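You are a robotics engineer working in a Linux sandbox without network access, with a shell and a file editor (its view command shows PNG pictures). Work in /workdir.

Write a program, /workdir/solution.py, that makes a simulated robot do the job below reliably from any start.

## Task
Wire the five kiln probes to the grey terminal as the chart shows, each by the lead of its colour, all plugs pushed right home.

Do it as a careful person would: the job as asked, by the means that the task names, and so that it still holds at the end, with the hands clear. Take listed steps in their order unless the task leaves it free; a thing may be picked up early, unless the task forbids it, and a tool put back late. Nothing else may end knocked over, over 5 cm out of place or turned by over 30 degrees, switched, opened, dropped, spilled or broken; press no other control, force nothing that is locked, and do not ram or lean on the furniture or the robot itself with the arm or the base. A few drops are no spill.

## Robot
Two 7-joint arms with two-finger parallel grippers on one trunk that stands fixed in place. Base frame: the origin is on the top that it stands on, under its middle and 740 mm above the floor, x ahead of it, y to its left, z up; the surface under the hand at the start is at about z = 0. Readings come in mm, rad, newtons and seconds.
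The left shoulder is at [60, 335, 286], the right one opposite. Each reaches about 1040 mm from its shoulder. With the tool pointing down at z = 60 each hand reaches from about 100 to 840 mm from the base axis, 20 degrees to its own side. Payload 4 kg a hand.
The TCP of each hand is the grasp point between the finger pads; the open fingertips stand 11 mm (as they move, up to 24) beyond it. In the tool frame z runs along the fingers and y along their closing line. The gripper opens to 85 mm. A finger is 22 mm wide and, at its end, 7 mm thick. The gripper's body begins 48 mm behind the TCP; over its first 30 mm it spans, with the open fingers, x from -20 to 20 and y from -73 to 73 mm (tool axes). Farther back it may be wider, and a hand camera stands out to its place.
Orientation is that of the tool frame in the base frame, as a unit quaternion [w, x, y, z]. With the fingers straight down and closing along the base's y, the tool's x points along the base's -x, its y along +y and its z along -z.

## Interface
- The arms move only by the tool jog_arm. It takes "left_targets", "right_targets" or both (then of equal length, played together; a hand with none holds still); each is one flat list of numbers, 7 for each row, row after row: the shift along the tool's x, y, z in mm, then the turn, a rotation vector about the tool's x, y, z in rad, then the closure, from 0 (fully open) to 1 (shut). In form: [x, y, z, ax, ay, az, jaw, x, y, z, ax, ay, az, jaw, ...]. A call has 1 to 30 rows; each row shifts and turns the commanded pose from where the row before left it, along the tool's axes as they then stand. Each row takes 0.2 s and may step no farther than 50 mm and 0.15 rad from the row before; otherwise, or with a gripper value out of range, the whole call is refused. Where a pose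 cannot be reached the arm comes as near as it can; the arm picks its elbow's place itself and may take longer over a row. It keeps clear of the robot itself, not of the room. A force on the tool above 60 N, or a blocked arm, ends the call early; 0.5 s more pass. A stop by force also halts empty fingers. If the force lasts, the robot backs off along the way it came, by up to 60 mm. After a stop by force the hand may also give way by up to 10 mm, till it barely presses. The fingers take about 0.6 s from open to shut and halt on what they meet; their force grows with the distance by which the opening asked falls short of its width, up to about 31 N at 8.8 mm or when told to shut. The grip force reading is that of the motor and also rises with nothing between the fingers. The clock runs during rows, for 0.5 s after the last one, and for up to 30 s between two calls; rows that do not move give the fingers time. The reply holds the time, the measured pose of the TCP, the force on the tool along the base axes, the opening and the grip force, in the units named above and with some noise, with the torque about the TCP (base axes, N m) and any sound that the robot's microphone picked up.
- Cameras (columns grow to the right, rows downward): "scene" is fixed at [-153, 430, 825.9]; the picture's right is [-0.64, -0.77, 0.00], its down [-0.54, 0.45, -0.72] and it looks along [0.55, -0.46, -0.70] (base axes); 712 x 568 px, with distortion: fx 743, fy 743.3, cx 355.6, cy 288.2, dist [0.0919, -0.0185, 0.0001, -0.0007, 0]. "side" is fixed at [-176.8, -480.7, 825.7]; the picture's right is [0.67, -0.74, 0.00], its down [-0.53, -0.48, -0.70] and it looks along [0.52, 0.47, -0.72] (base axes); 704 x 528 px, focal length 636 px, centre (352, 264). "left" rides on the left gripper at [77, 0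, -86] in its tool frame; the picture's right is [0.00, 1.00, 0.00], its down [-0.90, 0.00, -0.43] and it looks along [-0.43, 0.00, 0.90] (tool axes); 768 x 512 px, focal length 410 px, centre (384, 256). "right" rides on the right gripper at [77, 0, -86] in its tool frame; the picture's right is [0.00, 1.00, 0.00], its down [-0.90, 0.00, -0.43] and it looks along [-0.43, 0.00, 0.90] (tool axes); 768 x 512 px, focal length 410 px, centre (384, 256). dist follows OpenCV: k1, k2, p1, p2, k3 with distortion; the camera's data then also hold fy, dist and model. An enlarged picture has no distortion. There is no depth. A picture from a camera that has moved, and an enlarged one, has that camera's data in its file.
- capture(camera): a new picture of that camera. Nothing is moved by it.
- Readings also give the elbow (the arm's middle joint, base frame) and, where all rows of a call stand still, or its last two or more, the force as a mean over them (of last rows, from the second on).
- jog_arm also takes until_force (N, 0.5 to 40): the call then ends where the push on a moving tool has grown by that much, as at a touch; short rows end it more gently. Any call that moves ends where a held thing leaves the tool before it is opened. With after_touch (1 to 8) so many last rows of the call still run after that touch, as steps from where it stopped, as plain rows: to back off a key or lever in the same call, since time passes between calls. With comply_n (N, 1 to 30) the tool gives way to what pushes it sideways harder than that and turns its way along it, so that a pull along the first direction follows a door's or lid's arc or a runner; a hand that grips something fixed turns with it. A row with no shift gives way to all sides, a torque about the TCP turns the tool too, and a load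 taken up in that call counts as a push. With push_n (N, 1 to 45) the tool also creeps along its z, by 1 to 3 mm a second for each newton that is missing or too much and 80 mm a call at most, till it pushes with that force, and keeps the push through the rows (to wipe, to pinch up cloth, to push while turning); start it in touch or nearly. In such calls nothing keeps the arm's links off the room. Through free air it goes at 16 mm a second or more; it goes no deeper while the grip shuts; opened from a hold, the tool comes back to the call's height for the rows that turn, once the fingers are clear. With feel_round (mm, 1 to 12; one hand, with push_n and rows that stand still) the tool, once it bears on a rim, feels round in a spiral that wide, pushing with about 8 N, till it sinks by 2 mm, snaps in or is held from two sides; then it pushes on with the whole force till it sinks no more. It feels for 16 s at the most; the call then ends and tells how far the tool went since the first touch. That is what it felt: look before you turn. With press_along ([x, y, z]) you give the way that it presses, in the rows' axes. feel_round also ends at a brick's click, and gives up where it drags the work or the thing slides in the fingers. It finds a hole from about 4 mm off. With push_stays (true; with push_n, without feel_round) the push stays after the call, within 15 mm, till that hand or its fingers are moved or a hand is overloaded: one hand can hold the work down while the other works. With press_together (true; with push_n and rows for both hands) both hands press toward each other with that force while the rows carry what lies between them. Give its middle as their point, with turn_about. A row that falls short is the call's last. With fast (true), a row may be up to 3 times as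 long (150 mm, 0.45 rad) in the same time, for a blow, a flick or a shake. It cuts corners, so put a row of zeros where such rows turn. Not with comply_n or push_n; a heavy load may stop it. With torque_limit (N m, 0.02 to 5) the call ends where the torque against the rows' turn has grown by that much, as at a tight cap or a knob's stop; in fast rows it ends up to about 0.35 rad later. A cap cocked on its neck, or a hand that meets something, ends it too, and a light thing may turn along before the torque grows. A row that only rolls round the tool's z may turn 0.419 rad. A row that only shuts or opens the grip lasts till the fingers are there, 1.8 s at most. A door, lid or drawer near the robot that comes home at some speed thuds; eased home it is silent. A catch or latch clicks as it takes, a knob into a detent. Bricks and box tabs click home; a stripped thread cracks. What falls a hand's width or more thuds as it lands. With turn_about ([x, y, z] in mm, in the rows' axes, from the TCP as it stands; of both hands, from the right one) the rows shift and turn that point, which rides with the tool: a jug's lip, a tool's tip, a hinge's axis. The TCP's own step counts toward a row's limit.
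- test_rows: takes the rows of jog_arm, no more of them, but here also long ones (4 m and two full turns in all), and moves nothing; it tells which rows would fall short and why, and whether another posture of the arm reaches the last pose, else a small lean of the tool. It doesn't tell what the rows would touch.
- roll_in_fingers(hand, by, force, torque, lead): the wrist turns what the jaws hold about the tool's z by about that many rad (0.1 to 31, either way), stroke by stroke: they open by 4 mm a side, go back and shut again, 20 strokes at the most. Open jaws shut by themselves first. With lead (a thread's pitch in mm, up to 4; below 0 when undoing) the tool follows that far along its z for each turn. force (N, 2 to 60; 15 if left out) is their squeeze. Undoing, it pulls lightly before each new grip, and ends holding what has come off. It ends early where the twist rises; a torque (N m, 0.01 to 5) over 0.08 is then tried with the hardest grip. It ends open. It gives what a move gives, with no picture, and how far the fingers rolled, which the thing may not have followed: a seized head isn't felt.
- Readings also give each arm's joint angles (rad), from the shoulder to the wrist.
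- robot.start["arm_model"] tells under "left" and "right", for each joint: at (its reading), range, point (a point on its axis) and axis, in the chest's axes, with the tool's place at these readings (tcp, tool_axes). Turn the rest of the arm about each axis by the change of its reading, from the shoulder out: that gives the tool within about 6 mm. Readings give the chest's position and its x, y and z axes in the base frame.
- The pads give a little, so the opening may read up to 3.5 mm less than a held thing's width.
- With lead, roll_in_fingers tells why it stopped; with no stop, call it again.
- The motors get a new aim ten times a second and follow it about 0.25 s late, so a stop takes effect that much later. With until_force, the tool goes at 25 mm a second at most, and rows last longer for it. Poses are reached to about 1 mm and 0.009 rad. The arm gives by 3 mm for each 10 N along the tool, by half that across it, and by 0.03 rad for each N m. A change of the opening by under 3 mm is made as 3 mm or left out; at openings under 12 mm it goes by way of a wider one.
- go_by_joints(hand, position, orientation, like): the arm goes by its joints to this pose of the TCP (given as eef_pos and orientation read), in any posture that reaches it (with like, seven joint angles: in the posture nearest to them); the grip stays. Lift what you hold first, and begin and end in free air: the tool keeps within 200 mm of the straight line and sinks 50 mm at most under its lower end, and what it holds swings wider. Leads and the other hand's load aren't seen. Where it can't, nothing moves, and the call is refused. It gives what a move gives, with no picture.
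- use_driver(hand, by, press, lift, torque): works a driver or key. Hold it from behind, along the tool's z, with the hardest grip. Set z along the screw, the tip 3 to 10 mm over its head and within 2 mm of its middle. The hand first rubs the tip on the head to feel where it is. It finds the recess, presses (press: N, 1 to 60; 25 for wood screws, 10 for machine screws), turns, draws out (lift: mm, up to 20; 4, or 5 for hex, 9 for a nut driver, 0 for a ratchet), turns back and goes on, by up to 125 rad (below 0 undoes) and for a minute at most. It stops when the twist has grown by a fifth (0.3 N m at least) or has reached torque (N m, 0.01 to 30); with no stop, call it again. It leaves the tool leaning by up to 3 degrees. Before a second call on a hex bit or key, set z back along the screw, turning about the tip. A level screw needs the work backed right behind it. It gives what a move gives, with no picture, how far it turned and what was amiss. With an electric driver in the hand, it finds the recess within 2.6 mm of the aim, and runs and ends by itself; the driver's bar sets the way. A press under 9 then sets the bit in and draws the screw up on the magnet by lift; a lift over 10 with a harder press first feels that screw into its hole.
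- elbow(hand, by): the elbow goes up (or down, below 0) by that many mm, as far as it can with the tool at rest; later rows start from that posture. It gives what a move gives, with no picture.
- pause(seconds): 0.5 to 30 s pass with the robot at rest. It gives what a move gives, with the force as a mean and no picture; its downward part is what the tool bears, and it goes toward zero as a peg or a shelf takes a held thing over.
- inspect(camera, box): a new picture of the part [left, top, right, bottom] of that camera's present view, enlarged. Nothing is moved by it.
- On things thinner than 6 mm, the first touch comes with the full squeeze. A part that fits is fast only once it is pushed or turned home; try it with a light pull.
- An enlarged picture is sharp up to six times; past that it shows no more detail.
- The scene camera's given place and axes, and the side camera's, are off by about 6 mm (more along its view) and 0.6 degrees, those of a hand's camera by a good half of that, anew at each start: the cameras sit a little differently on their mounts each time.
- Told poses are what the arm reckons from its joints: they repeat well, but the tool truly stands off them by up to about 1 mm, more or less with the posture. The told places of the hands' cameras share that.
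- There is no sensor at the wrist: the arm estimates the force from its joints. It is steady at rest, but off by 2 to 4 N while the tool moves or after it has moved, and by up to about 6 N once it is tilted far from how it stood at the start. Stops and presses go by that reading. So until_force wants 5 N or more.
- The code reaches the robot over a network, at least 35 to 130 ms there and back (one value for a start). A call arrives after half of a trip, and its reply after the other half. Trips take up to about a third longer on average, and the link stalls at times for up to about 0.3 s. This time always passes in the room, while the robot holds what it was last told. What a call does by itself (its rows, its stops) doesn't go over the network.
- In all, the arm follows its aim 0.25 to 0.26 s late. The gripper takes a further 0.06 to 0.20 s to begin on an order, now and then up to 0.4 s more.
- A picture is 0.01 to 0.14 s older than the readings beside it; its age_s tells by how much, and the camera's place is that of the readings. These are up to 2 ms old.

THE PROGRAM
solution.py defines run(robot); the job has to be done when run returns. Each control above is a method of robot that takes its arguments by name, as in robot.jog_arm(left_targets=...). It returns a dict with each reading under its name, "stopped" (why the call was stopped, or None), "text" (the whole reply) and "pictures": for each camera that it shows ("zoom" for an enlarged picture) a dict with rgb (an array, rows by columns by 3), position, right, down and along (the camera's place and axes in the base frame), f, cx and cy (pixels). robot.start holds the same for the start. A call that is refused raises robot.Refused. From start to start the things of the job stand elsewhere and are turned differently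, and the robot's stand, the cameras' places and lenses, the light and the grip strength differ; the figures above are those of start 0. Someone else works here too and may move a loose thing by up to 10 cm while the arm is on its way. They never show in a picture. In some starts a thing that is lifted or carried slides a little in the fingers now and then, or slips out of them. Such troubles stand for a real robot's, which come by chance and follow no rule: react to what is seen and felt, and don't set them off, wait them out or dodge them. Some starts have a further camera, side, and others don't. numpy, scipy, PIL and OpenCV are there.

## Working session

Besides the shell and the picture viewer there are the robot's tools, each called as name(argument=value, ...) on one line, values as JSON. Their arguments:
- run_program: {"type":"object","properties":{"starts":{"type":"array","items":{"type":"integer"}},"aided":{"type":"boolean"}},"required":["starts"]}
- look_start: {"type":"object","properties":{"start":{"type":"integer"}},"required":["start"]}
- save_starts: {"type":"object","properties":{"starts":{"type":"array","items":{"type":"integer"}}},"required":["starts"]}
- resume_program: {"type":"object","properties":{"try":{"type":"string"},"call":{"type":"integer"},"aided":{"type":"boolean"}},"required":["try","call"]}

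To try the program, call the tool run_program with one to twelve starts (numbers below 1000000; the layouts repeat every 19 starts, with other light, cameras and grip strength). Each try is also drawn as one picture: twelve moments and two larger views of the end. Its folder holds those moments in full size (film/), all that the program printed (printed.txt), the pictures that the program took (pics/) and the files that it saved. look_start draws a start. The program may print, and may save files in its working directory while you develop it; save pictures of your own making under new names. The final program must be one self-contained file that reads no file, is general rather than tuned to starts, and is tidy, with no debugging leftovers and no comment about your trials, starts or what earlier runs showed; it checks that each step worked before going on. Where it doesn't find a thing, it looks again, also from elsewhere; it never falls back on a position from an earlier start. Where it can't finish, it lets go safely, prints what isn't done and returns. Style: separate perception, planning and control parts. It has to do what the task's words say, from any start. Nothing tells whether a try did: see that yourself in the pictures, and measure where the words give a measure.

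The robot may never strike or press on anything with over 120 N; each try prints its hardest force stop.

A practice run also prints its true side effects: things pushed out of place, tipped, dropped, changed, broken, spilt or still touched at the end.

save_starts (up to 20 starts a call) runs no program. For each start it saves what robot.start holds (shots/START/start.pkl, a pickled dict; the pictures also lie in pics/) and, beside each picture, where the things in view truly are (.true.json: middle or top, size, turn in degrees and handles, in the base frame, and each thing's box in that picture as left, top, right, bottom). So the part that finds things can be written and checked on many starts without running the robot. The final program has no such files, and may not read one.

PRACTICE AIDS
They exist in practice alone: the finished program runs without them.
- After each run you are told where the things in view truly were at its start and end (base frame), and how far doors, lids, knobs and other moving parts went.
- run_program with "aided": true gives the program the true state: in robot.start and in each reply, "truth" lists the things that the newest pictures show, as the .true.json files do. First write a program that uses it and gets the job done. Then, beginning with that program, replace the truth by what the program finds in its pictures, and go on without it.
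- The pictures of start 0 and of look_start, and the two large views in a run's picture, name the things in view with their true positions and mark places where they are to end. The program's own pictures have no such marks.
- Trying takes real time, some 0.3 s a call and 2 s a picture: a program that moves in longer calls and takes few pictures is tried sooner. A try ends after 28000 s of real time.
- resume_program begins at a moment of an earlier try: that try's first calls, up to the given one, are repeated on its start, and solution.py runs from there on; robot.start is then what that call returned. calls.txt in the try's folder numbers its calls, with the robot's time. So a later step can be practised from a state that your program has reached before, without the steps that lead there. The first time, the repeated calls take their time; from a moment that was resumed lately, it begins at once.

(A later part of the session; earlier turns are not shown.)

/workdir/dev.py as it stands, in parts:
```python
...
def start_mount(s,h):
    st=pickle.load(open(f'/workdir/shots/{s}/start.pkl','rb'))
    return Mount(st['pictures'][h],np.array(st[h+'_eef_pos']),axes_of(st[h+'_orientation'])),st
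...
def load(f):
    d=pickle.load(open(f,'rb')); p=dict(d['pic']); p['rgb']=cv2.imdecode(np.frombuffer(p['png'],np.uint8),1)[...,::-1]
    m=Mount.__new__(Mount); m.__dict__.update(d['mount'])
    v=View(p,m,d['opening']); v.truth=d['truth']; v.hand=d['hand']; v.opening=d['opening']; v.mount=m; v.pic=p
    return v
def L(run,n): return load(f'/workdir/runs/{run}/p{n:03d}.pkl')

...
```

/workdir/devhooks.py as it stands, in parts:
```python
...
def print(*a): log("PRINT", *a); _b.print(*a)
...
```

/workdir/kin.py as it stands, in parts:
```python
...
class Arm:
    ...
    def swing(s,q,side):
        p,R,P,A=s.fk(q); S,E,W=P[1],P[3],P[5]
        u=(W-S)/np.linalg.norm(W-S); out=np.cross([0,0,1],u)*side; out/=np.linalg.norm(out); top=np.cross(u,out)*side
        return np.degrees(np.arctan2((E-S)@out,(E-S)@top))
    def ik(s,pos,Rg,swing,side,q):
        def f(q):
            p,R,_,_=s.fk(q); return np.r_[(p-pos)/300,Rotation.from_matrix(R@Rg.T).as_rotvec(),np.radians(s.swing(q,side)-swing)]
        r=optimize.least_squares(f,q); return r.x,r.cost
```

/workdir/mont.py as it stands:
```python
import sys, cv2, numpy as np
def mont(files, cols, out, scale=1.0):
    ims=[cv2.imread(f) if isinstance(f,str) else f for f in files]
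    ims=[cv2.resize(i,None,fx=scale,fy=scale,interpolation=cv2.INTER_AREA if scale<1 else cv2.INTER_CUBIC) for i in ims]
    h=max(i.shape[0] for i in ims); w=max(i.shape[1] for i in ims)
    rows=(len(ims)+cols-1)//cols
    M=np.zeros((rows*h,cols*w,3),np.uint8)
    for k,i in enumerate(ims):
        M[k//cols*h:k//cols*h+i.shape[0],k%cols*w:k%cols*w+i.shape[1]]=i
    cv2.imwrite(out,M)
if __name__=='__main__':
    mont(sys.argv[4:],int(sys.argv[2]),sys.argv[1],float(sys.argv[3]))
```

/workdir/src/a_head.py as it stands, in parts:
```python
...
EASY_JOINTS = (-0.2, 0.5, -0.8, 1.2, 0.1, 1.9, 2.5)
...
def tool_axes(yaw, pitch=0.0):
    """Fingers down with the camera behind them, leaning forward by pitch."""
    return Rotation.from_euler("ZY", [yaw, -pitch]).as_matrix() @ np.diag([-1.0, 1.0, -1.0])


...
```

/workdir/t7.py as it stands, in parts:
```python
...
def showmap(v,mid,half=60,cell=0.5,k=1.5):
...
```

View /workdir/view/a.png

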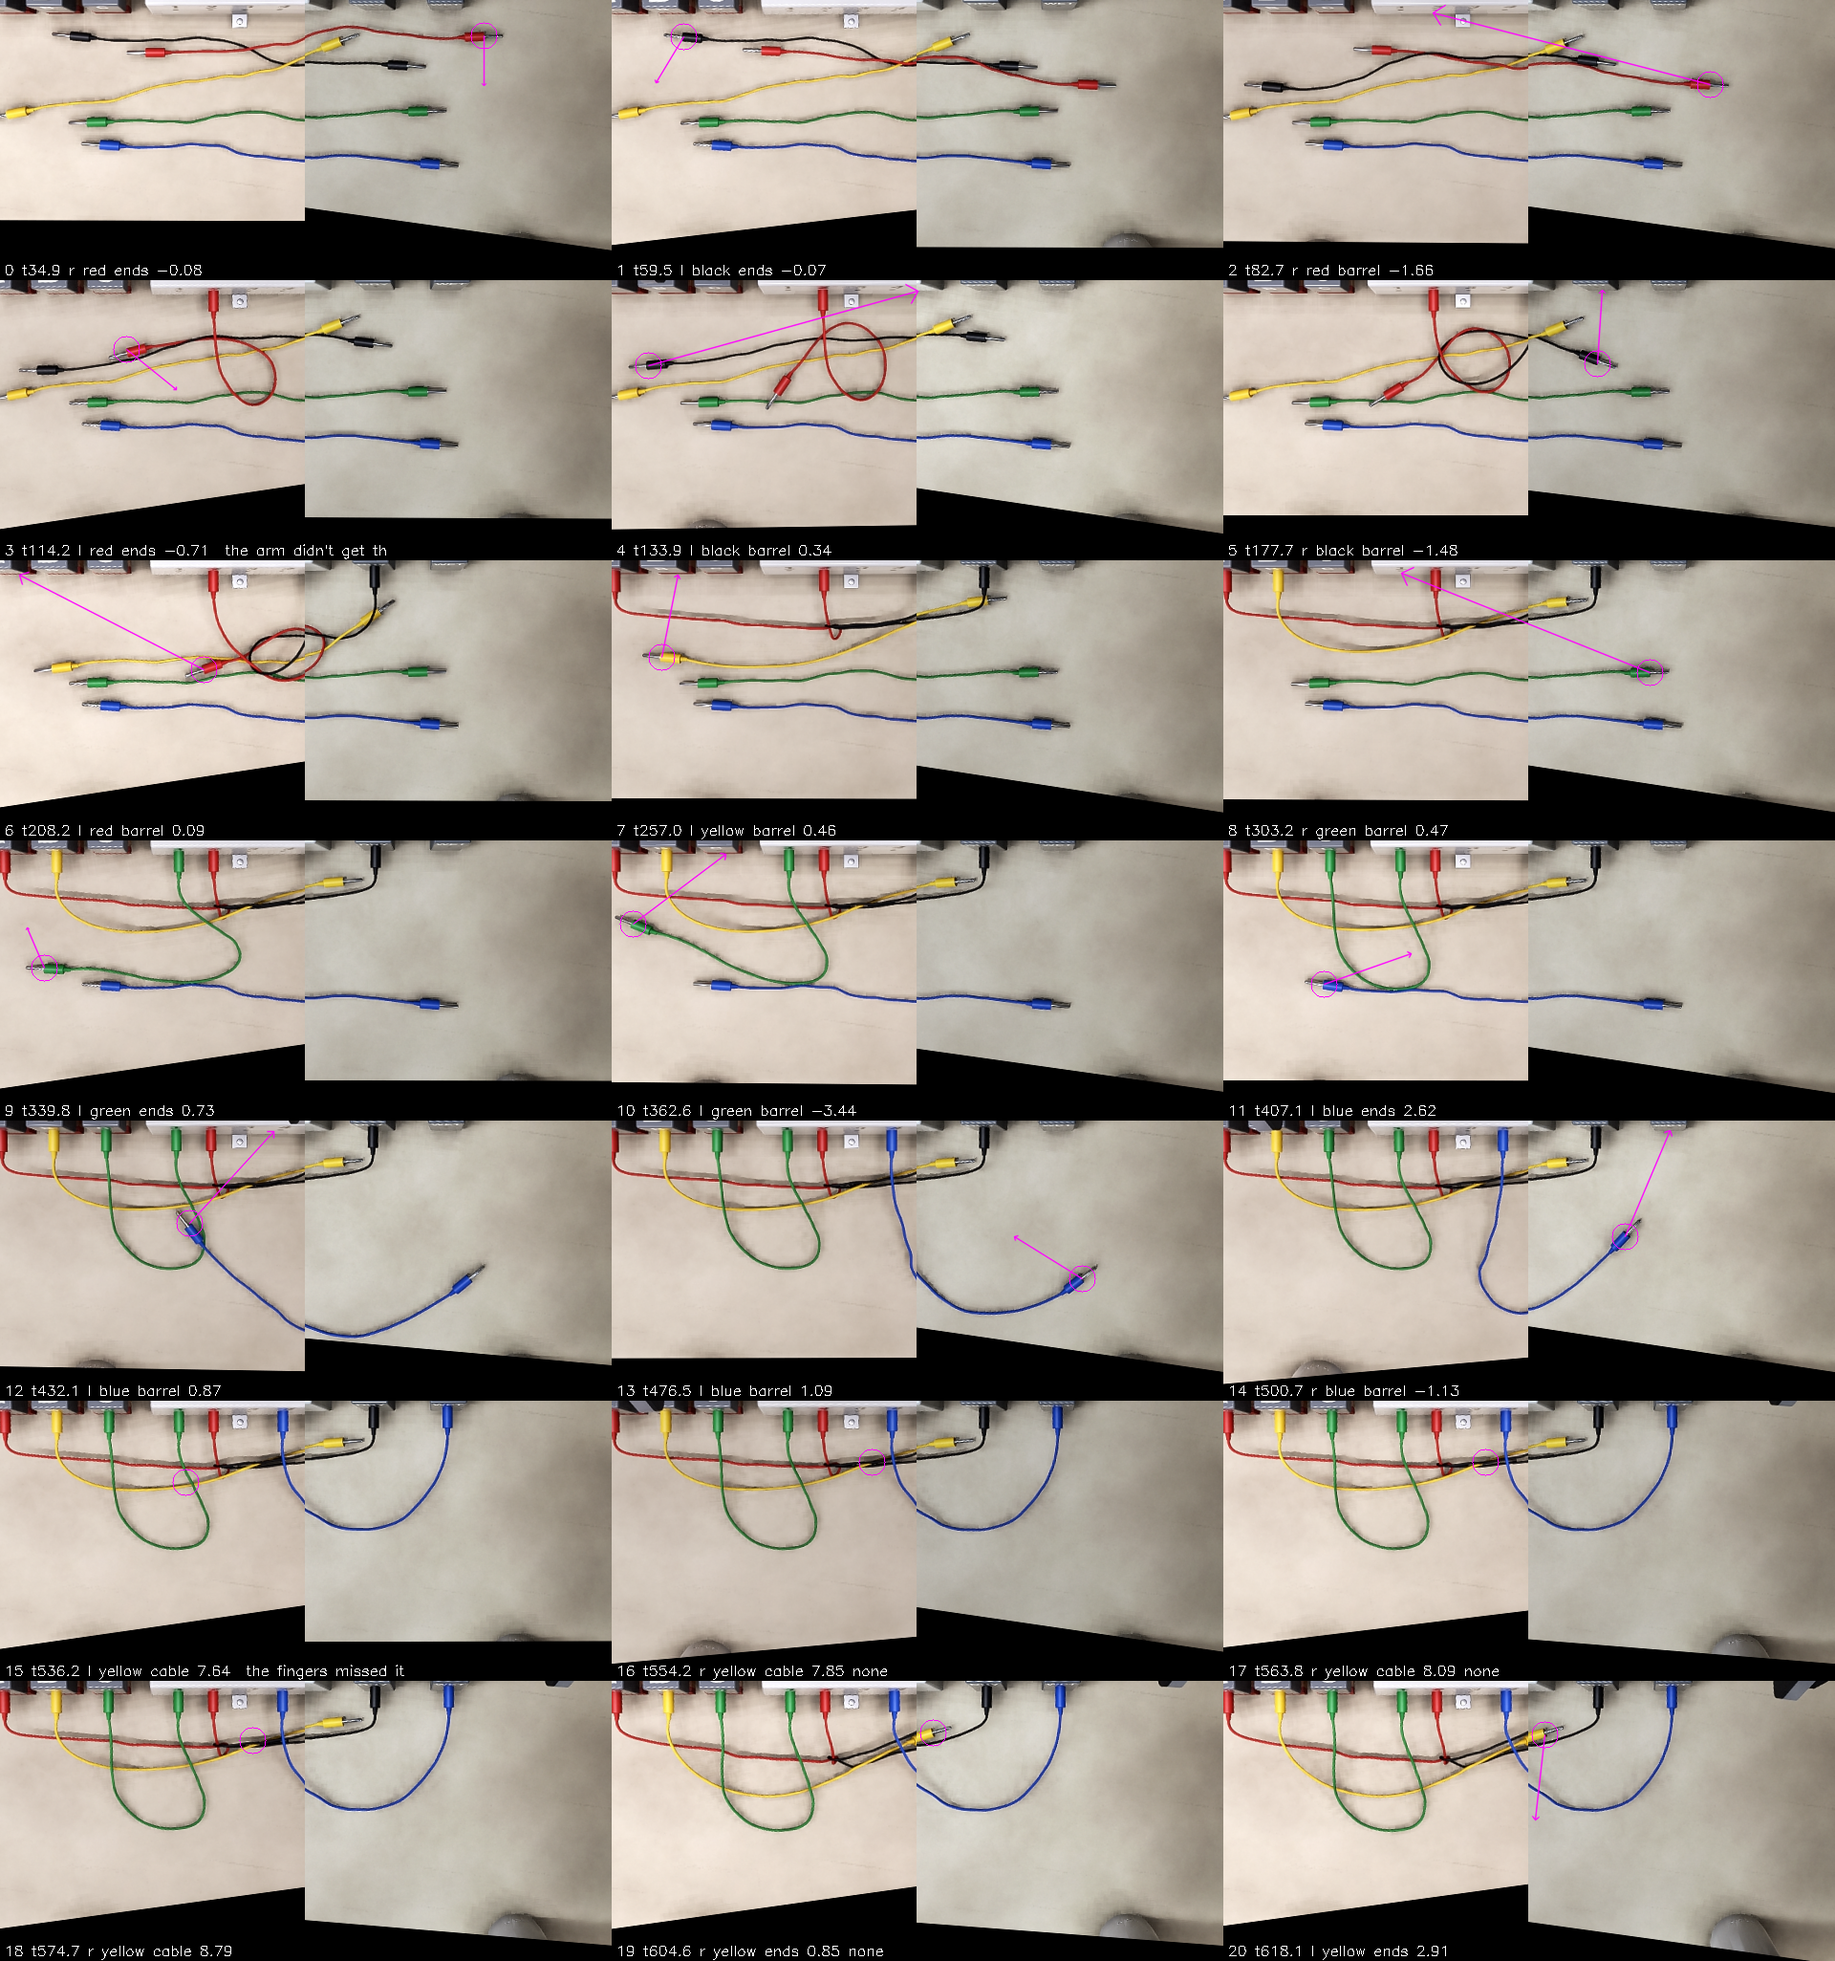

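```bash
cd /workdir && sed -E 's/^\[ *([0-9]+)\.[0-9] +[0-9]+\]/\1/; s/q \[[^]]*\]//' runs/010_start21/log.txt | awk '$1>=120 && $1<=127' | cut -c1-220; echo; sed -E 's/^\[ *([0-9]+)\.[0-9] +[0-9]+\]/\1/; s/q \[[^]]*\]//' runs/010_start22/log.txt | awk '($1>=70 && $1<=80) || ($1>=586 && $1<=592)' | cut -c1-200; cat > t10.py <<'EOF'
from t7 import *
ims=[]
for r,n,m in (('010_start0',46,(295,-415)),('010_start0',68,(295,-415)),('010_start23',38,(440,-275)),('010_start31',15,(250,-120)),('010_start31',53,(320,210)),('010_start28',20,(425,-150))):
    print(r,n); ims.append(showmap(L(r,n),np.array(m,float),half=70,k=1.15))
mont(ims,2,'view/a.png')
EOF
python3 t10.py
```

```text
120 #78   jog l 4  [371.1, 264.3, 47.6] yaw 15.2 pitch 0.1 F [0.0, 0.1, -0.4] op 41.6 0.1   
121 #79   jog l 5 {'until_force': 6} [370.8, 264.2, 32.5] yaw 15.2 pitch 0.3 F [0.5, 0.3, 4.3] op 41.6 0.4   
123 #80   jog l 1  [371.8, 263.5, 34.6] yaw 15.1 pitch 0.4 F [-0.5, 0.4, 9.5] op 30.1 30.9   
124 #81   jog l 5  [369.7, 264.4, 127.0] yaw 15.6 pitch -0.2 F [0.1, -0.2, -1.9] op 30.1 31.3   
124 PLACE [306.75 203.38] yaw 105
126 #82   jog l 6  [310.4, 189.1, 56.3] yaw 15.1 pitch -0.5 F [-0.4, 0.0, -0.3] op 0.0 22.0  stopped in row 6 (left hand): the held thing left the tool;  
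126 PRINT The red plug needs another try: the arm didn't get there.
127 #83   jog l 1  [310.2, 189.1, 56.3] yaw 15.1 pitch -0.5 F [1.0, 0.4, 0.3] op 24.1 0.0   

71 #52   jog l 5  [324.0, 233.3, 44.9] yaw 74.9 pitch 0.1 F [0.8, 0.4, 1.1] op 24.4 0.1   
73 #53   jog l 5 {'until_force': 6} [323.5, 233.0, 27.0] yaw 75.0 pitch 0.2 F [0.0, 1.5, 2.0] op 24.4 0.1   
74 #54   jog l 1  [323.4, 233.0, 27.0] yaw 75.0 pitch 0.2 F [0.1, 1.5, 2.1] op 14.8 28.0   
76 #55   jog l 6  [314.4, 199.5, 130.4] yaw 75.0 pitch 0.2 F [2.3, 1.1, 1.7] op 14.8 27.1   
79 #56   jog l 12  [343.2, -51.3, 70.6] yaw 0.1 pitch 0.3 F [1.2, 1.0, 1.7] op 14.8 27.9   
79 #57 PIC p017 inspect {'camera': 'left', 'box': [302, 218, 464, 491]}
79 HOLD 28.8 20.0 18.6 sup 0.41 prior 20.6 19.5 p017
79 PRINT The black plug needs another try: it sits badly in the fingers.
586 #408   jog l 10  [239.5, 357.0, 134.7] yaw -17.0 pitch -41.1 F [1.1, -0.5, 3.7] op 85.1 0.2   
586 #408   jog r 10  [499.3, -459.8, 375.8] yaw -57.4 pitch -0.7 F [-1.8, 1.7, 0.7] op 85.1 0.1   
586 #409 PIC p074 capture {'camera': 'left'}
586 CLOSE [150.25 397.9 ] yaw 73 score 0.97 TRUE yellow plug [150.0, 393.0, 8.0] rel [-10.9   8.  158.7] tilt 90
588 #410   jog l 6  [172.2, 376.5, 39.1] yaw -17.0 pitch -40.0 F [1.8, -1.3, 3.8] op 42.3 0.1   
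590 #411   jog l 5 {'until_force': 6} [160.1, 378.9, 25.5] yaw -17.1 pitch -39.9 F [2.1, -0.7, 4.8] op 42.3 0.7   
591 #412   jog l 1  [160.2, 378.8, 25.4] yaw -17.0 pitch -39.8 F [1.3, -1.7, 3.7] op 0.0 22.5   
592 #413   jog l 1  [160.1, 378.9, 24.6] yaw -17.2 pitch -40.0 F [2.1, -0.9, 2.6] op 41.7 0.1   
592 PRINT The yellow plug needs another try: the fingers missed it.
010_start0 46
   blue [ 295.2 -422.6] -70 0.75 cover 0.00
010_start0 68
   blue [ 295.5 -424.7] -70 1.0 cover 0.00
010_start23 38
   black [ 445.4 -289.6] -68 0.98 cover 0.00
   black [ 479.  -375.1] -90 0.37 cover 0.00
010_start31 15
   red [ 259.3 -150.4] -127 1.0 cover 0.00
   yellow [219.8 -80.7] -72 0.99 cover 0.00
   black [ 228.5 -108.9] -85 0.53 cover 0.81
010_start31 53
   red [365.9 227.6] -88 0.64 cover 0.00
   black [334.  215.3] 19 0.49 cover 0.00
010_start28 20
   blue [ 429.1 -161.7] -77 1.0 cover 0.00
```

View /workdir/view/a.png

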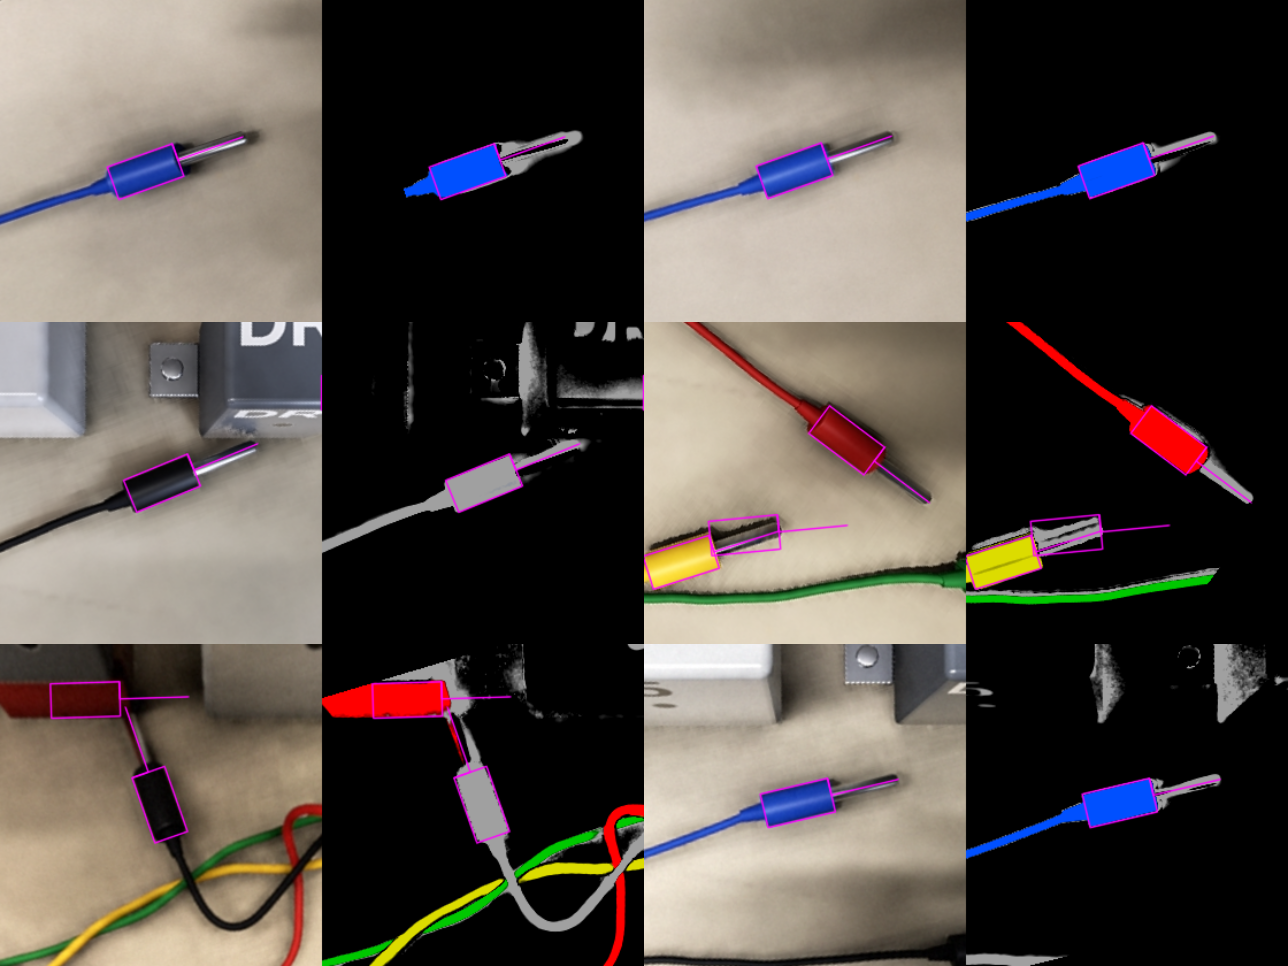

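```bash
cd /workdir && cat > t12.py <<'EOF'
from dev import *
from kin import Arm
np.set_printoptions(precision=2,suppress=True,linewidth=200)
st=pickle.load(open('shots/0/start.pkl','rb')); A=Arm(st['arm_model']['left']); m=start_mount(0,'left')[0]
q0=np.array(EASY_JOINTS)
def show(x,y,z,p,yaw=0):
    out=[]
    for sw in (0,15,30):
        q,c=A.ik(np.array([x,y,z],float),tool_axes(yaw,np.radians(p)),sw,1,q0); out.append(f"q2 {q[1]:.2f} q6 {q[5]:.2f}")
    R=tool_axes(0,np.radians(p)); o=np.array([x,y,z])+R@m.told; ax=m.axes@R.T
    hit=lambda d:o[0]+d[0]*(7.5-o[2])/d[2]
    near=hit(ax[2]-ax[1]*256/410); tip=np.array([x,y,z])+R@[11,0,11]; far=hit(tip-o)
    print((x,y,z,p),' | '.join(out),'cam',o.round(),'sees x %.0f..%.0f'%(near,far))
print(A.swing(np.array([-0.4,0.55,-1.31,1.24,0.18,2.03,2.26]),1),A.swing(np.array([0.2,0.28,-0.14,1.26,-0.12,2.03,2.76]),1),A.swing(q0,1))
for f in (360,410,460):
    print(f)
    for b,y,z,p in ((25,200,420,-26),(20,200,380,-24),(10,200,360,-24),(20,200,350,-27),(40,200,380,-22),(0,290,330,-35),(30,290,290,-35),(60,110,330,-12),(-20,190,300,-20),(-55,120,300,-20)): show(f-b,y,z,p)
show(500,460,380,0,1.0); show(420,220,330,-10);show(380,200,350,0)
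EOF
python3 t12.py
```

```text
43.32025511267534 3.537428967848435 26.15768776928805
360
(335, 200, 420, -26) q2 0.28 q6 2.03 | q2 0.34 q6 2.01 | q2 0.44 q6 2.01 cam [303. 200. 531.] sees x -31..380
(340, 200, 380, -24) q2 0.27 q6 1.88 | q2 0.33 q6 1.87 | q2 0.45 q6 1.87 cam [304. 200. 490.] sees x 19..393
(350, 200, 360, -24) q2 0.30 q6 1.83 | q2 0.36 q6 1.81 | q2 0.47 q6 1.83 cam [314. 200. 470.] sees x 41..399
(340, 200, 350, -27) q2 0.32 q6 1.83 | q2 0.38 q6 1.81 | q2 0.49 q6 1.82 cam [310. 200. 461.] sees x 9..369
(320, 200, 380, -22) q2 0.20 q6 1.84 | q2 0.28 q6 1.82 | q2 0.41 q6 1.83 cam [281. 200. 488.] sees x 19..386
(360, 290, 330, -35) q2 0.43 q6 1.91 | q2 0.48 q6 1.91 | q2 0.58 q6 1.93 cam [346. 290. 444.] sees x -42..341
(330, 290, 290, -35) q2 0.40 q6 1.75 | q2 0.45 q6 1.75 | q2 0.57 q6 1.78 cam [316. 290. 404.] sees x -36..312
(300, 110, 330, -12) q2 0.16 q6 1.52 | q2 0.26 q6 1.51 | q2 0.41 q6 1.54 cam [242. 110. 430.] sees x 100..416
(380, 190, 300, -20) q2 0.36 q6 1.62 | q2 0.41 q6 1.61 | q2 0.53 q6 1.63 cam [337. 190. 407.] sees x 137..439
(415, 120, 300, -20) q2 0.49 q6 1.68 | q2 0.53 q6 1.67 | q2 0.62 q6 1.69 cam [372. 120. 407.] sees x 172..474
410
(385, 200, 420, -26) q2 0.40 q6 2.09 | q2 0.44 q6 2.07 | q2 0.52 q6 2.08 cam [353. 200. 531.] sees x 19..430
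(390, 200, 380, -24) q2 0.39 q6 1.93 | q2 0.43 q6 1.92 | q2 0.52 q6 1.94 cam [354. 200. 490.] sees x 69..443
(400, 200, 360, -24) q2 0.42 q6 1.89 | q2 0.46 q6 1.88 | q2 0.55 q6 1.89 cam [364. 200. 470.] sees x 91..449
(390, 200, 350, -27) q2 0.43 q6 1.89 | q2 0.48 q6 1.88 | q2 0.57 q6 1.89 cam [360. 200. 461.] sees x 59..419
(370, 200, 380, -22) q2 0.32 q6 1.88 | q2 0.37 q6 1.87 | q2 0.48 q6 1.88 cam [331. 200. 488.] sees x 69..436
(410, 290, 330, -35) q2 0.55 q6 1.99 | q2 0.59 q6 1.99 | q2 0.67 q6 2.01 cam [396. 290. 444.] sees x 8..391
(380, 290, 290, -35) q2 0.51 q6 1.82 | q2 0.55 q6 1.82 | q2 0.65 q6 1.85 cam [366. 290. 404.] sees x 14..362
(350, 110, 330, -12) q2 0.26 q6 1.56 | q2 0.33 q6 1.55 | q2 0.45 q6 1.58 cam [292. 110. 430.] sees x 150..466
(430, 190, 300, -20) q2 0.47 q6 1.68 | q2 0.51 q6 1.68 | q2 0.60 q6 1.70 cam [387. 190. 407.] sees x 187..489
(465, 120, 300, -20) q2 0.61 q6 1.77 | q2 0.64 q6 1.76 | q2 0.71 q6 1.78 cam [422. 120. 407.] sees x 222..524
460
(435, 200, 420, -26) q2 0.54 q6 2.17 | q2 0.57 q6 2.17 | q2 0.62 q6 2.17 cam [403. 200. 531.] sees x 69..480
(440, 200, 380, -24) q2 0.52 q6 2.01 | q2 0.55 q6 2.00 | q2 0.62 q6 2.02 cam [404. 200. 490.] sees x 119..493
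(450, 200, 360, -24) q2 0.54 q6 1.97 | q2 0.57 q6 1.96 | q2 0.64 q6 1.98 cam [414. 200. 470.] sees x 141..499
(440, 200, 350, -27) q2 0.56 q6 1.97 | q2 0.59 q6 1.97 | q2 0.66 q6 1.98 cam [410. 200. 461.] sees x 109..469
(420, 200, 380, -22) q2 0.44 q6 1.94 | q2 0.48 q6 1.94 | q2 0.56 q6 1.95 cam [381. 200. 488.] sees x 119..486
(460, 290, 330, -35) q2 0.68 q6 2.09 | q2 0.71 q6 2.09 | q2 0.77 q6 2.11 cam [446. 290. 444.] sees x 58..441
(430, 290, 290, -35) q2 0.62 q6 1.91 | q2 0.66 q6 1.91 | q2 0.73 q6 1.94 cam [416. 290. 404.] sees x 64..412
(400, 110, 330, -12) q2 0.36 q6 1.61 | q2 0.41 q6 1.60 | q2 0.52 q6 1.63 cam [342. 110. 430.] sees x 200..516
(480, 190, 300, -20) q2 0.59 q6 1.76 | q2 0.62 q6 1.76 | q2 0.69 q6 1.79 cam [437. 190. 407.] sees x 237..539
(515, 120, 300, -20) q2 0.74 q6 1.88 | q2 0.76 q6 1.88 | q2 0.81 q6 1.89 cam [472. 120. 407.] sees x 272..574
(500, 460, 380, 0) q2 0.35 q6 1.60 | q2 0.40 q6 1.61 | q2 0.49 q6 1.66 cam [423. 460. 466.] sees x 370..736
(420, 220, 330, -10) q2 0.29 q6 1.56 | q2 0.35 q6 1.57 | q2 0.47 q6 1.61 cam [359. 220. 428.] sees x 234..549
(380, 200, 350, 0) q2 0.08 q6 1.42 | q2 0.21 q6 1.44 | q2 0.36 q6 1.49 cam [303. 200. 436.] sees x 253..596
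```

```bash
cd /workdir && ls && wc -l src/* && cat build.sh && cat src/a_head.py src/b_view.py
```

```text
__pycache__
build.sh
dev.py
devhooks.py
geo.py
kin.py
lib0.py
lib1.py
mont.py
pics
runs
shots
show.sh
solution.py
src
src_v1
start0
steps.py
sv.py
sw.py
t1.py
t10.py
t11.py
t12.py
t2.py
t3.py
t4.py
t5.py
t6.py
t7.py
t8.py
t9.py
t_collect.py
view
x_ik.py
  113 src/a_head.py
  152 src/b_view.py
  112 src/c_sockets.py
   86 src/d_chart.py
  178 src/e_table.py
   53 src/f_held.py
  250 src/g_plan.py
  139 src/h_hand.py
  344 src/i_job.py
 1427 total
#!/bin/bash
# build.sh final | dev [extra files]
cd /workdir
if [ "$1" = final ]; then cat src/[a-y]_*.py > solution.py; else shift; cat src/[a-y]_*.py "$@" devhooks.py > solution.py; fi
python3 -m py_compile solution.py && wc -l solution.py
"""Wire the kiln probes to the terminal as the wiring chart shows.

The hand cameras find the sockets, read the chart and map the leads. Each plug
is taken by its barrel from above, lined up with its socket in the hand camera
and pushed until it snaps home. A plug that can't be taken where it lies is
first moved to a free place. Lengths are in mm, angles in rad, forces in N.
"""
from collections import Counter
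from contextlib import suppress
from dataclasses import dataclass, replace
from functools import lru_cache
from itertools import product

import cv2
import numpy as np
from scipy import ndimage, optimize
from scipy.spatial.transform import Rotation

# The leads. Distances along a plug count from its shoulder, where the pin begins.
COLOURS = ("red", "yellow", "green", "blue", "black")
BARREL_LENGTH, BARREL_RADIUS = 30.0, 7.5
PIN_LENGTH, PIN_RADIUS = 30.0, 3.0
SLEEVE_LENGTH = 10.0
CABLE_LENGTH = 455.0

# The terminal and the probes.
SOCKET_HEIGHT, SOCKET_PITCH = 50.0, 50.0
CASE_HEIGHT = 86.0

# The robot.
SIDES = {"left": 1.0, "right": -1.0}
PAD_HALF_WIDTH, PAD_THICKNESS = 11.0, 7.0
FULL_OPENING = 85.0
TIP_OPEN, TIP_SHUT, OPEN_PAD_END = 11.0, 24.0, 8.0
SHOULDER, WRIST_LENGTH, WRIST_REACH = (60.0, 335.0, 286.0), 310.0, (260.0, 715.0)
EASY_JOINTS = (-0.2, 0.5, -0.8, 1.2, 0.1, 1.9, 2.5)
WRIST_MIDDLE, WRIST_SWING = np.radians(135), np.radians(155)
MOST_ROWS = 30
FORWARD, UP = np.array([1.0, 0.0, 0.0]), np.array([0.0, 0.0, 1.0])


# ---------------------------------------------------------------------------
# Geometry
# ---------------------------------------------------------------------------

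def heading(yaw):
    return np.array([np.cos(yaw), np.sin(yaw)])


def across(yaw):
    return np.array([-np.sin(yaw), np.cos(yaw)])


def bearing(vector):
    return float(np.arctan2(vector[1], vector[0]))


def wrap(angle):
    return (angle + np.pi) % (2 * np.pi) - np.pi


def distance(a, b):
    return np.linalg.norm(np.subtract(a, b), axis=-1)


def ramp(value, none, full):
    """0 up to one bound, 1 from the other on, and rising evenly between them."""
    return np.clip((value - none) / (full - none), 0, 1)


def at_height(xy, z):
    xy = np.asarray(xy, float)[..., :2]
    return np.concatenate([xy, np.full(xy.shape[:-1] + (1,), float(z))], axis=-1)


def rectangle(x0, x1, y0, y1, step=1.0):
    """Points that fill a rectangle."""
    xs = np.linspace(x0, x1, int(round((x1 - x0) / step)) + 1)
    ys = np.linspace(y0, y1, int(round((y1 - y0) / step)) + 1)
    return np.stack(np.meshgrid(xs, ys), axis=-1).reshape(-1, 2)


def mesh(low, high, cell):
    """The points of a plane grid, as an array over its first and second coordinate."""
    return np.stack(np.meshgrid(*(np.arange(a, b, cell) for a, b in zip(low, high)), indexing="ij"), axis=-1)


def place(points, origin, yaw):
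    """Plane points turned by yaw and shifted; origin and yaw may be arrays of poses."""
    c, s = np.cos(np.asarray(yaw))[..., None], np.sin(np.asarray(yaw))[..., None]
    x, y = points[:, 0], points[:, 1]
    return np.stack([c * x - s * y, s * x + c * y], axis=-1) + np.asarray(origin)[..., None, :]


def tool_axes(yaw, pitch=0.0):
    """Fingers down with the camera behind them, leaning forward by pitch."""
    return Rotation.from_euler("ZY", [yaw, -pitch]).as_matrix() @ np.diag([-1.0, 1.0, -1.0])


def tip_length(opening):
    """How far the fingertips stand beyond the TCP."""
    return TIP_SHUT - (TIP_SHUT - TIP_OPEN) * (opening / FULL_OPENING) ** 3


def wrist_yaw(side, yaw):
    """The yaw as an angle within the turn that this side's wrist can make."""
    return side * (WRIST_MIDDLE + wrap(side * yaw - WRIST_MIDDLE))


def axes_of(quaternion):
    return Rotation.from_quat(np.roll(quaternion, -1)).as_matrix()


# ---------------------------------------------------------------------------
# Perception: cameras
# ---------------------------------------------------------------------------

def lookup(image, pixels):
    """Bilinear samples of an image at (column, row) places of any array shape."""
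    flat = np.asarray(pixels, np.float32).reshape(-1, 2)
    padded = np.pad(flat, ((0, -len(flat) % 1024), (0, 0))).reshape(-1, 1024, 2)
    values = cv2.remap(image, padded, None, cv2.INTER_LINEAR)
    values = values.reshape((-1,) + image.shape[2:])[:len(flat)]
    return values.reshape(np.shape(pixels)[:-1] + image.shape[2:])


# How each lead's red, green and blue compare with those of the table.
TINTS = {"red": (0.96, 0.24, 0.25), "yellow": (1.10, 1.04, 0.37),
         "green": (0.24, 0.74, 0.38), "blue": (0.19, 0.38, 1.03)}


def chroma(tint):
    level = np.mean(tint, axis=-1, keepdims=True)
    return (tint - level) / (level + 0.15)


def colour_shares(tint):
    """How far each pixel has each lead's colour, from 0 to 1, along a new last axis."""
    own = chroma(tint)
    full = chroma(np.array(list(TINTS.values()), np.float32))
    strength = np.linalg.norm(full, axis=-1)
    along = own @ (full.T / strength)
    alike = along / (np.linalg.norm(own, axis=-1, keepdims=True) + 1e-6)
    shares = ramp(along / strength, 0.25, 0.65) * ramp(alike, 0.8, 0.9)
    shares *= ramp(tint.max(axis=-1, keepdims=True), 0.25, 0.45)
    level = tint.mean(axis=-1)
    shares[..., COLOURS.index("yellow")] *= ramp(level, 0.4, 0.6)
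    # Black plastic is very dark, or bluish where it shines. Shadows are warm.
    cool = (tint[..., 2] - tint[..., 0]) / (level + 0.1)
    black = ramp(np.clip(0.55 + 1.5 * cool, 0.25, 0.8) - level, 0, 0.15) * ramp(cool, 0.55, 0.45)
    black *= ramp(shares.max(axis=-1), 0.5, 0)
    return np.concatenate([shares, black[..., None]], axis=-1).astype(np.float32)


class Mount:
    """Where a hand's camera sits on its tool."""

    def __init__(self, picture, tcp, axes):
        self.axes = np.array([picture["right"], picture["down"], picture["along"]]) @ axes
        self.told = (np.asarray(picture["position"]) - tcp) @ axes
        self.error = np.zeros(3)
        self.focal, self.centre = picture["f"], np.array([picture["cx"], picture["cy"]])
        self.size = np.shape(picture["rgb"])[1::-1]

    def box_round(self, points):
        """The part of the camera's view that holds these points of the tool's frame."""
        local = (points - self.told - self.error) @ self.axes.T
        pixels = local[:, :2] / np.maximum(local[:, 2:], 1.0) * self.focal + self.centre
        low = np.clip(pixels.min(axis=0), 0, np.subtract(self.size, 32))
        high = np.clip(pixels.max(axis=0), low + 32, self.size)
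        return [int(round(v)) for v in (*low, *high)]


class View:
    """A hand camera's picture, with the poses of the camera and its tool."""

    def __init__(self, picture, mount, opening):
        self.opening = opening
        self.rgb = np.asarray(picture["rgb"], np.float32)
        self.focal = picture["f"]
        self.centre = np.array([picture["cx"], picture["cy"]]) - 0.5
        self.axes = np.array([picture["right"], picture["down"], picture["along"]])
        self.tool = self.axes.T @ mount.axes
        self.tcp = np.asarray(picture["position"]) - self.tool @ mount.told
        self.origin = self.from_tool(mount.told + mount.error)

    def from_tool(self, points):
        return np.asarray(points) @ self.tool.T + self.tcp

    def project(self, points):
        local = (np.asarray(points) - self.origin) @ self.axes.T
        return local[..., :2] / np.maximum(local[..., 2:], 1.0) * self.focal + self.centre

    def sample(self, points):
        return lookup(self.rgb, self.project(points))

    def frames(self, points, margin=1.0):
        """Whether the points are in the picture."""
        pixels = self.project(points)
        return ((pixels > margin) & (pixels < np.subtract(self.rgb.shape[1::-1], 1 + margin))).all(axis=-1)

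    def shows(self, points):
        """Whether the points are in the picture and clear of the fingers."""
        fingertips = self.project(self.from_tool([PAD_HALF_WIDTH, 0, tip_length(self.opening)]))
        return self.frames(points) & (self.project(points)[..., 1] < fingertips[1])

    def through(self, points, z):
        """Where the lines of sight through the points reach the height z."""
        rays = np.asarray(points) - self.origin
        return self.origin + rays * (z - self.origin[2]) / rays[..., 2:]


class Edges:
    """Rates how well short line pieces, given in the tool's frame, lie on a picture's edges."""

    def __init__(self, view, blur):
        self.view = view
        smooth = cv2.GaussianBlur(np.sqrt(view.rgb + 4), (0, 0), blur)
        self.slopes = [cv2.Sobel(smooth, cv2.CV_32F, *order) * blur / 8 for order in ((1, 0), (0, 1))]

    def support(self, starts, ends):
        a, b = (self.view.project(self.view.from_tool(p)) for p in (starts, ends))
        along = (b - a) / distance(a, b)[..., None]
        by_column, by_row = (lookup(slope, (a + b) / 2) for slope in self.slopes)
        crossing = np.linalg.norm(by_row * along[..., :1] - by_column * along[..., 1:], axis=-1)
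        running = np.linalg.norm(by_column * along[..., :1] + by_row * along[..., 1:], axis=-1)
        strength = np.maximum(crossing - 0.5 * running, 0)
        return (strength / (strength + 0.6)).mean(axis=-1)


def line_pieces(*lines):
    """Start and end points of the pieces of some polylines."""
    return np.vstack([line[:-1] for line in lines]), np.vstack([line[1:] for line in lines])


def grid(*ranges):
    return np.stack(np.meshgrid(*ranges), axis=-1).reshape(-1, len(ranges))


def climb(score, start, steps):
    """The nearest maximum of a score and its value."""
    simplex = np.vstack([start, start + np.diag(steps)])
    best = optimize.minimize(lambda p: -score(p), start, method="Nelder-Mead",
                             options={"initial_simplex": simplex, "xatol": 0.01, "fatol": 1e-5})
    return best.x, -best.fun


def mount_error(views):
    """How far a camera truly is from its assumed place, by the outline of the open pads."""
    lines = []
    for side in SIDES.values():
        inner, outer = side * FULL_OPENING / 2, side * (FULL_OPENING / 2 + PAD_THICKNESS)
        corners = [(PAD_HALF_WIDTH, outer, -8), (PAD_HALF_WIDTH, outer, 0), (PAD_HALF_WIDTH, inner, 0),
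                   (-PAD_HALF_WIDTH, inner, 0), (-PAD_HALF_WIDTH, inner, -30)]
        lines += [np.linspace(a, b, 9) + OPEN_PAD_END * UP for a, b in zip(corners, corners[1:])]
    starts, ends = line_pieces(*lines)

    def rating(all_edges, errors):
        return sum(edges.support(starts - errors[..., None, :], ends - errors[..., None, :]) for edges in all_edges)

    rough, sharp = ([Edges(view, blur) for view in views] for blur in (2.0, 1.0))
    trials = grid(*[np.arange(-12, 12.1, 0.8)] * 3)
    return climb(lambda error: rating(sharp, error), trials[np.argmax(rating(rough, trials))], [0.4] * 3)[0]
```

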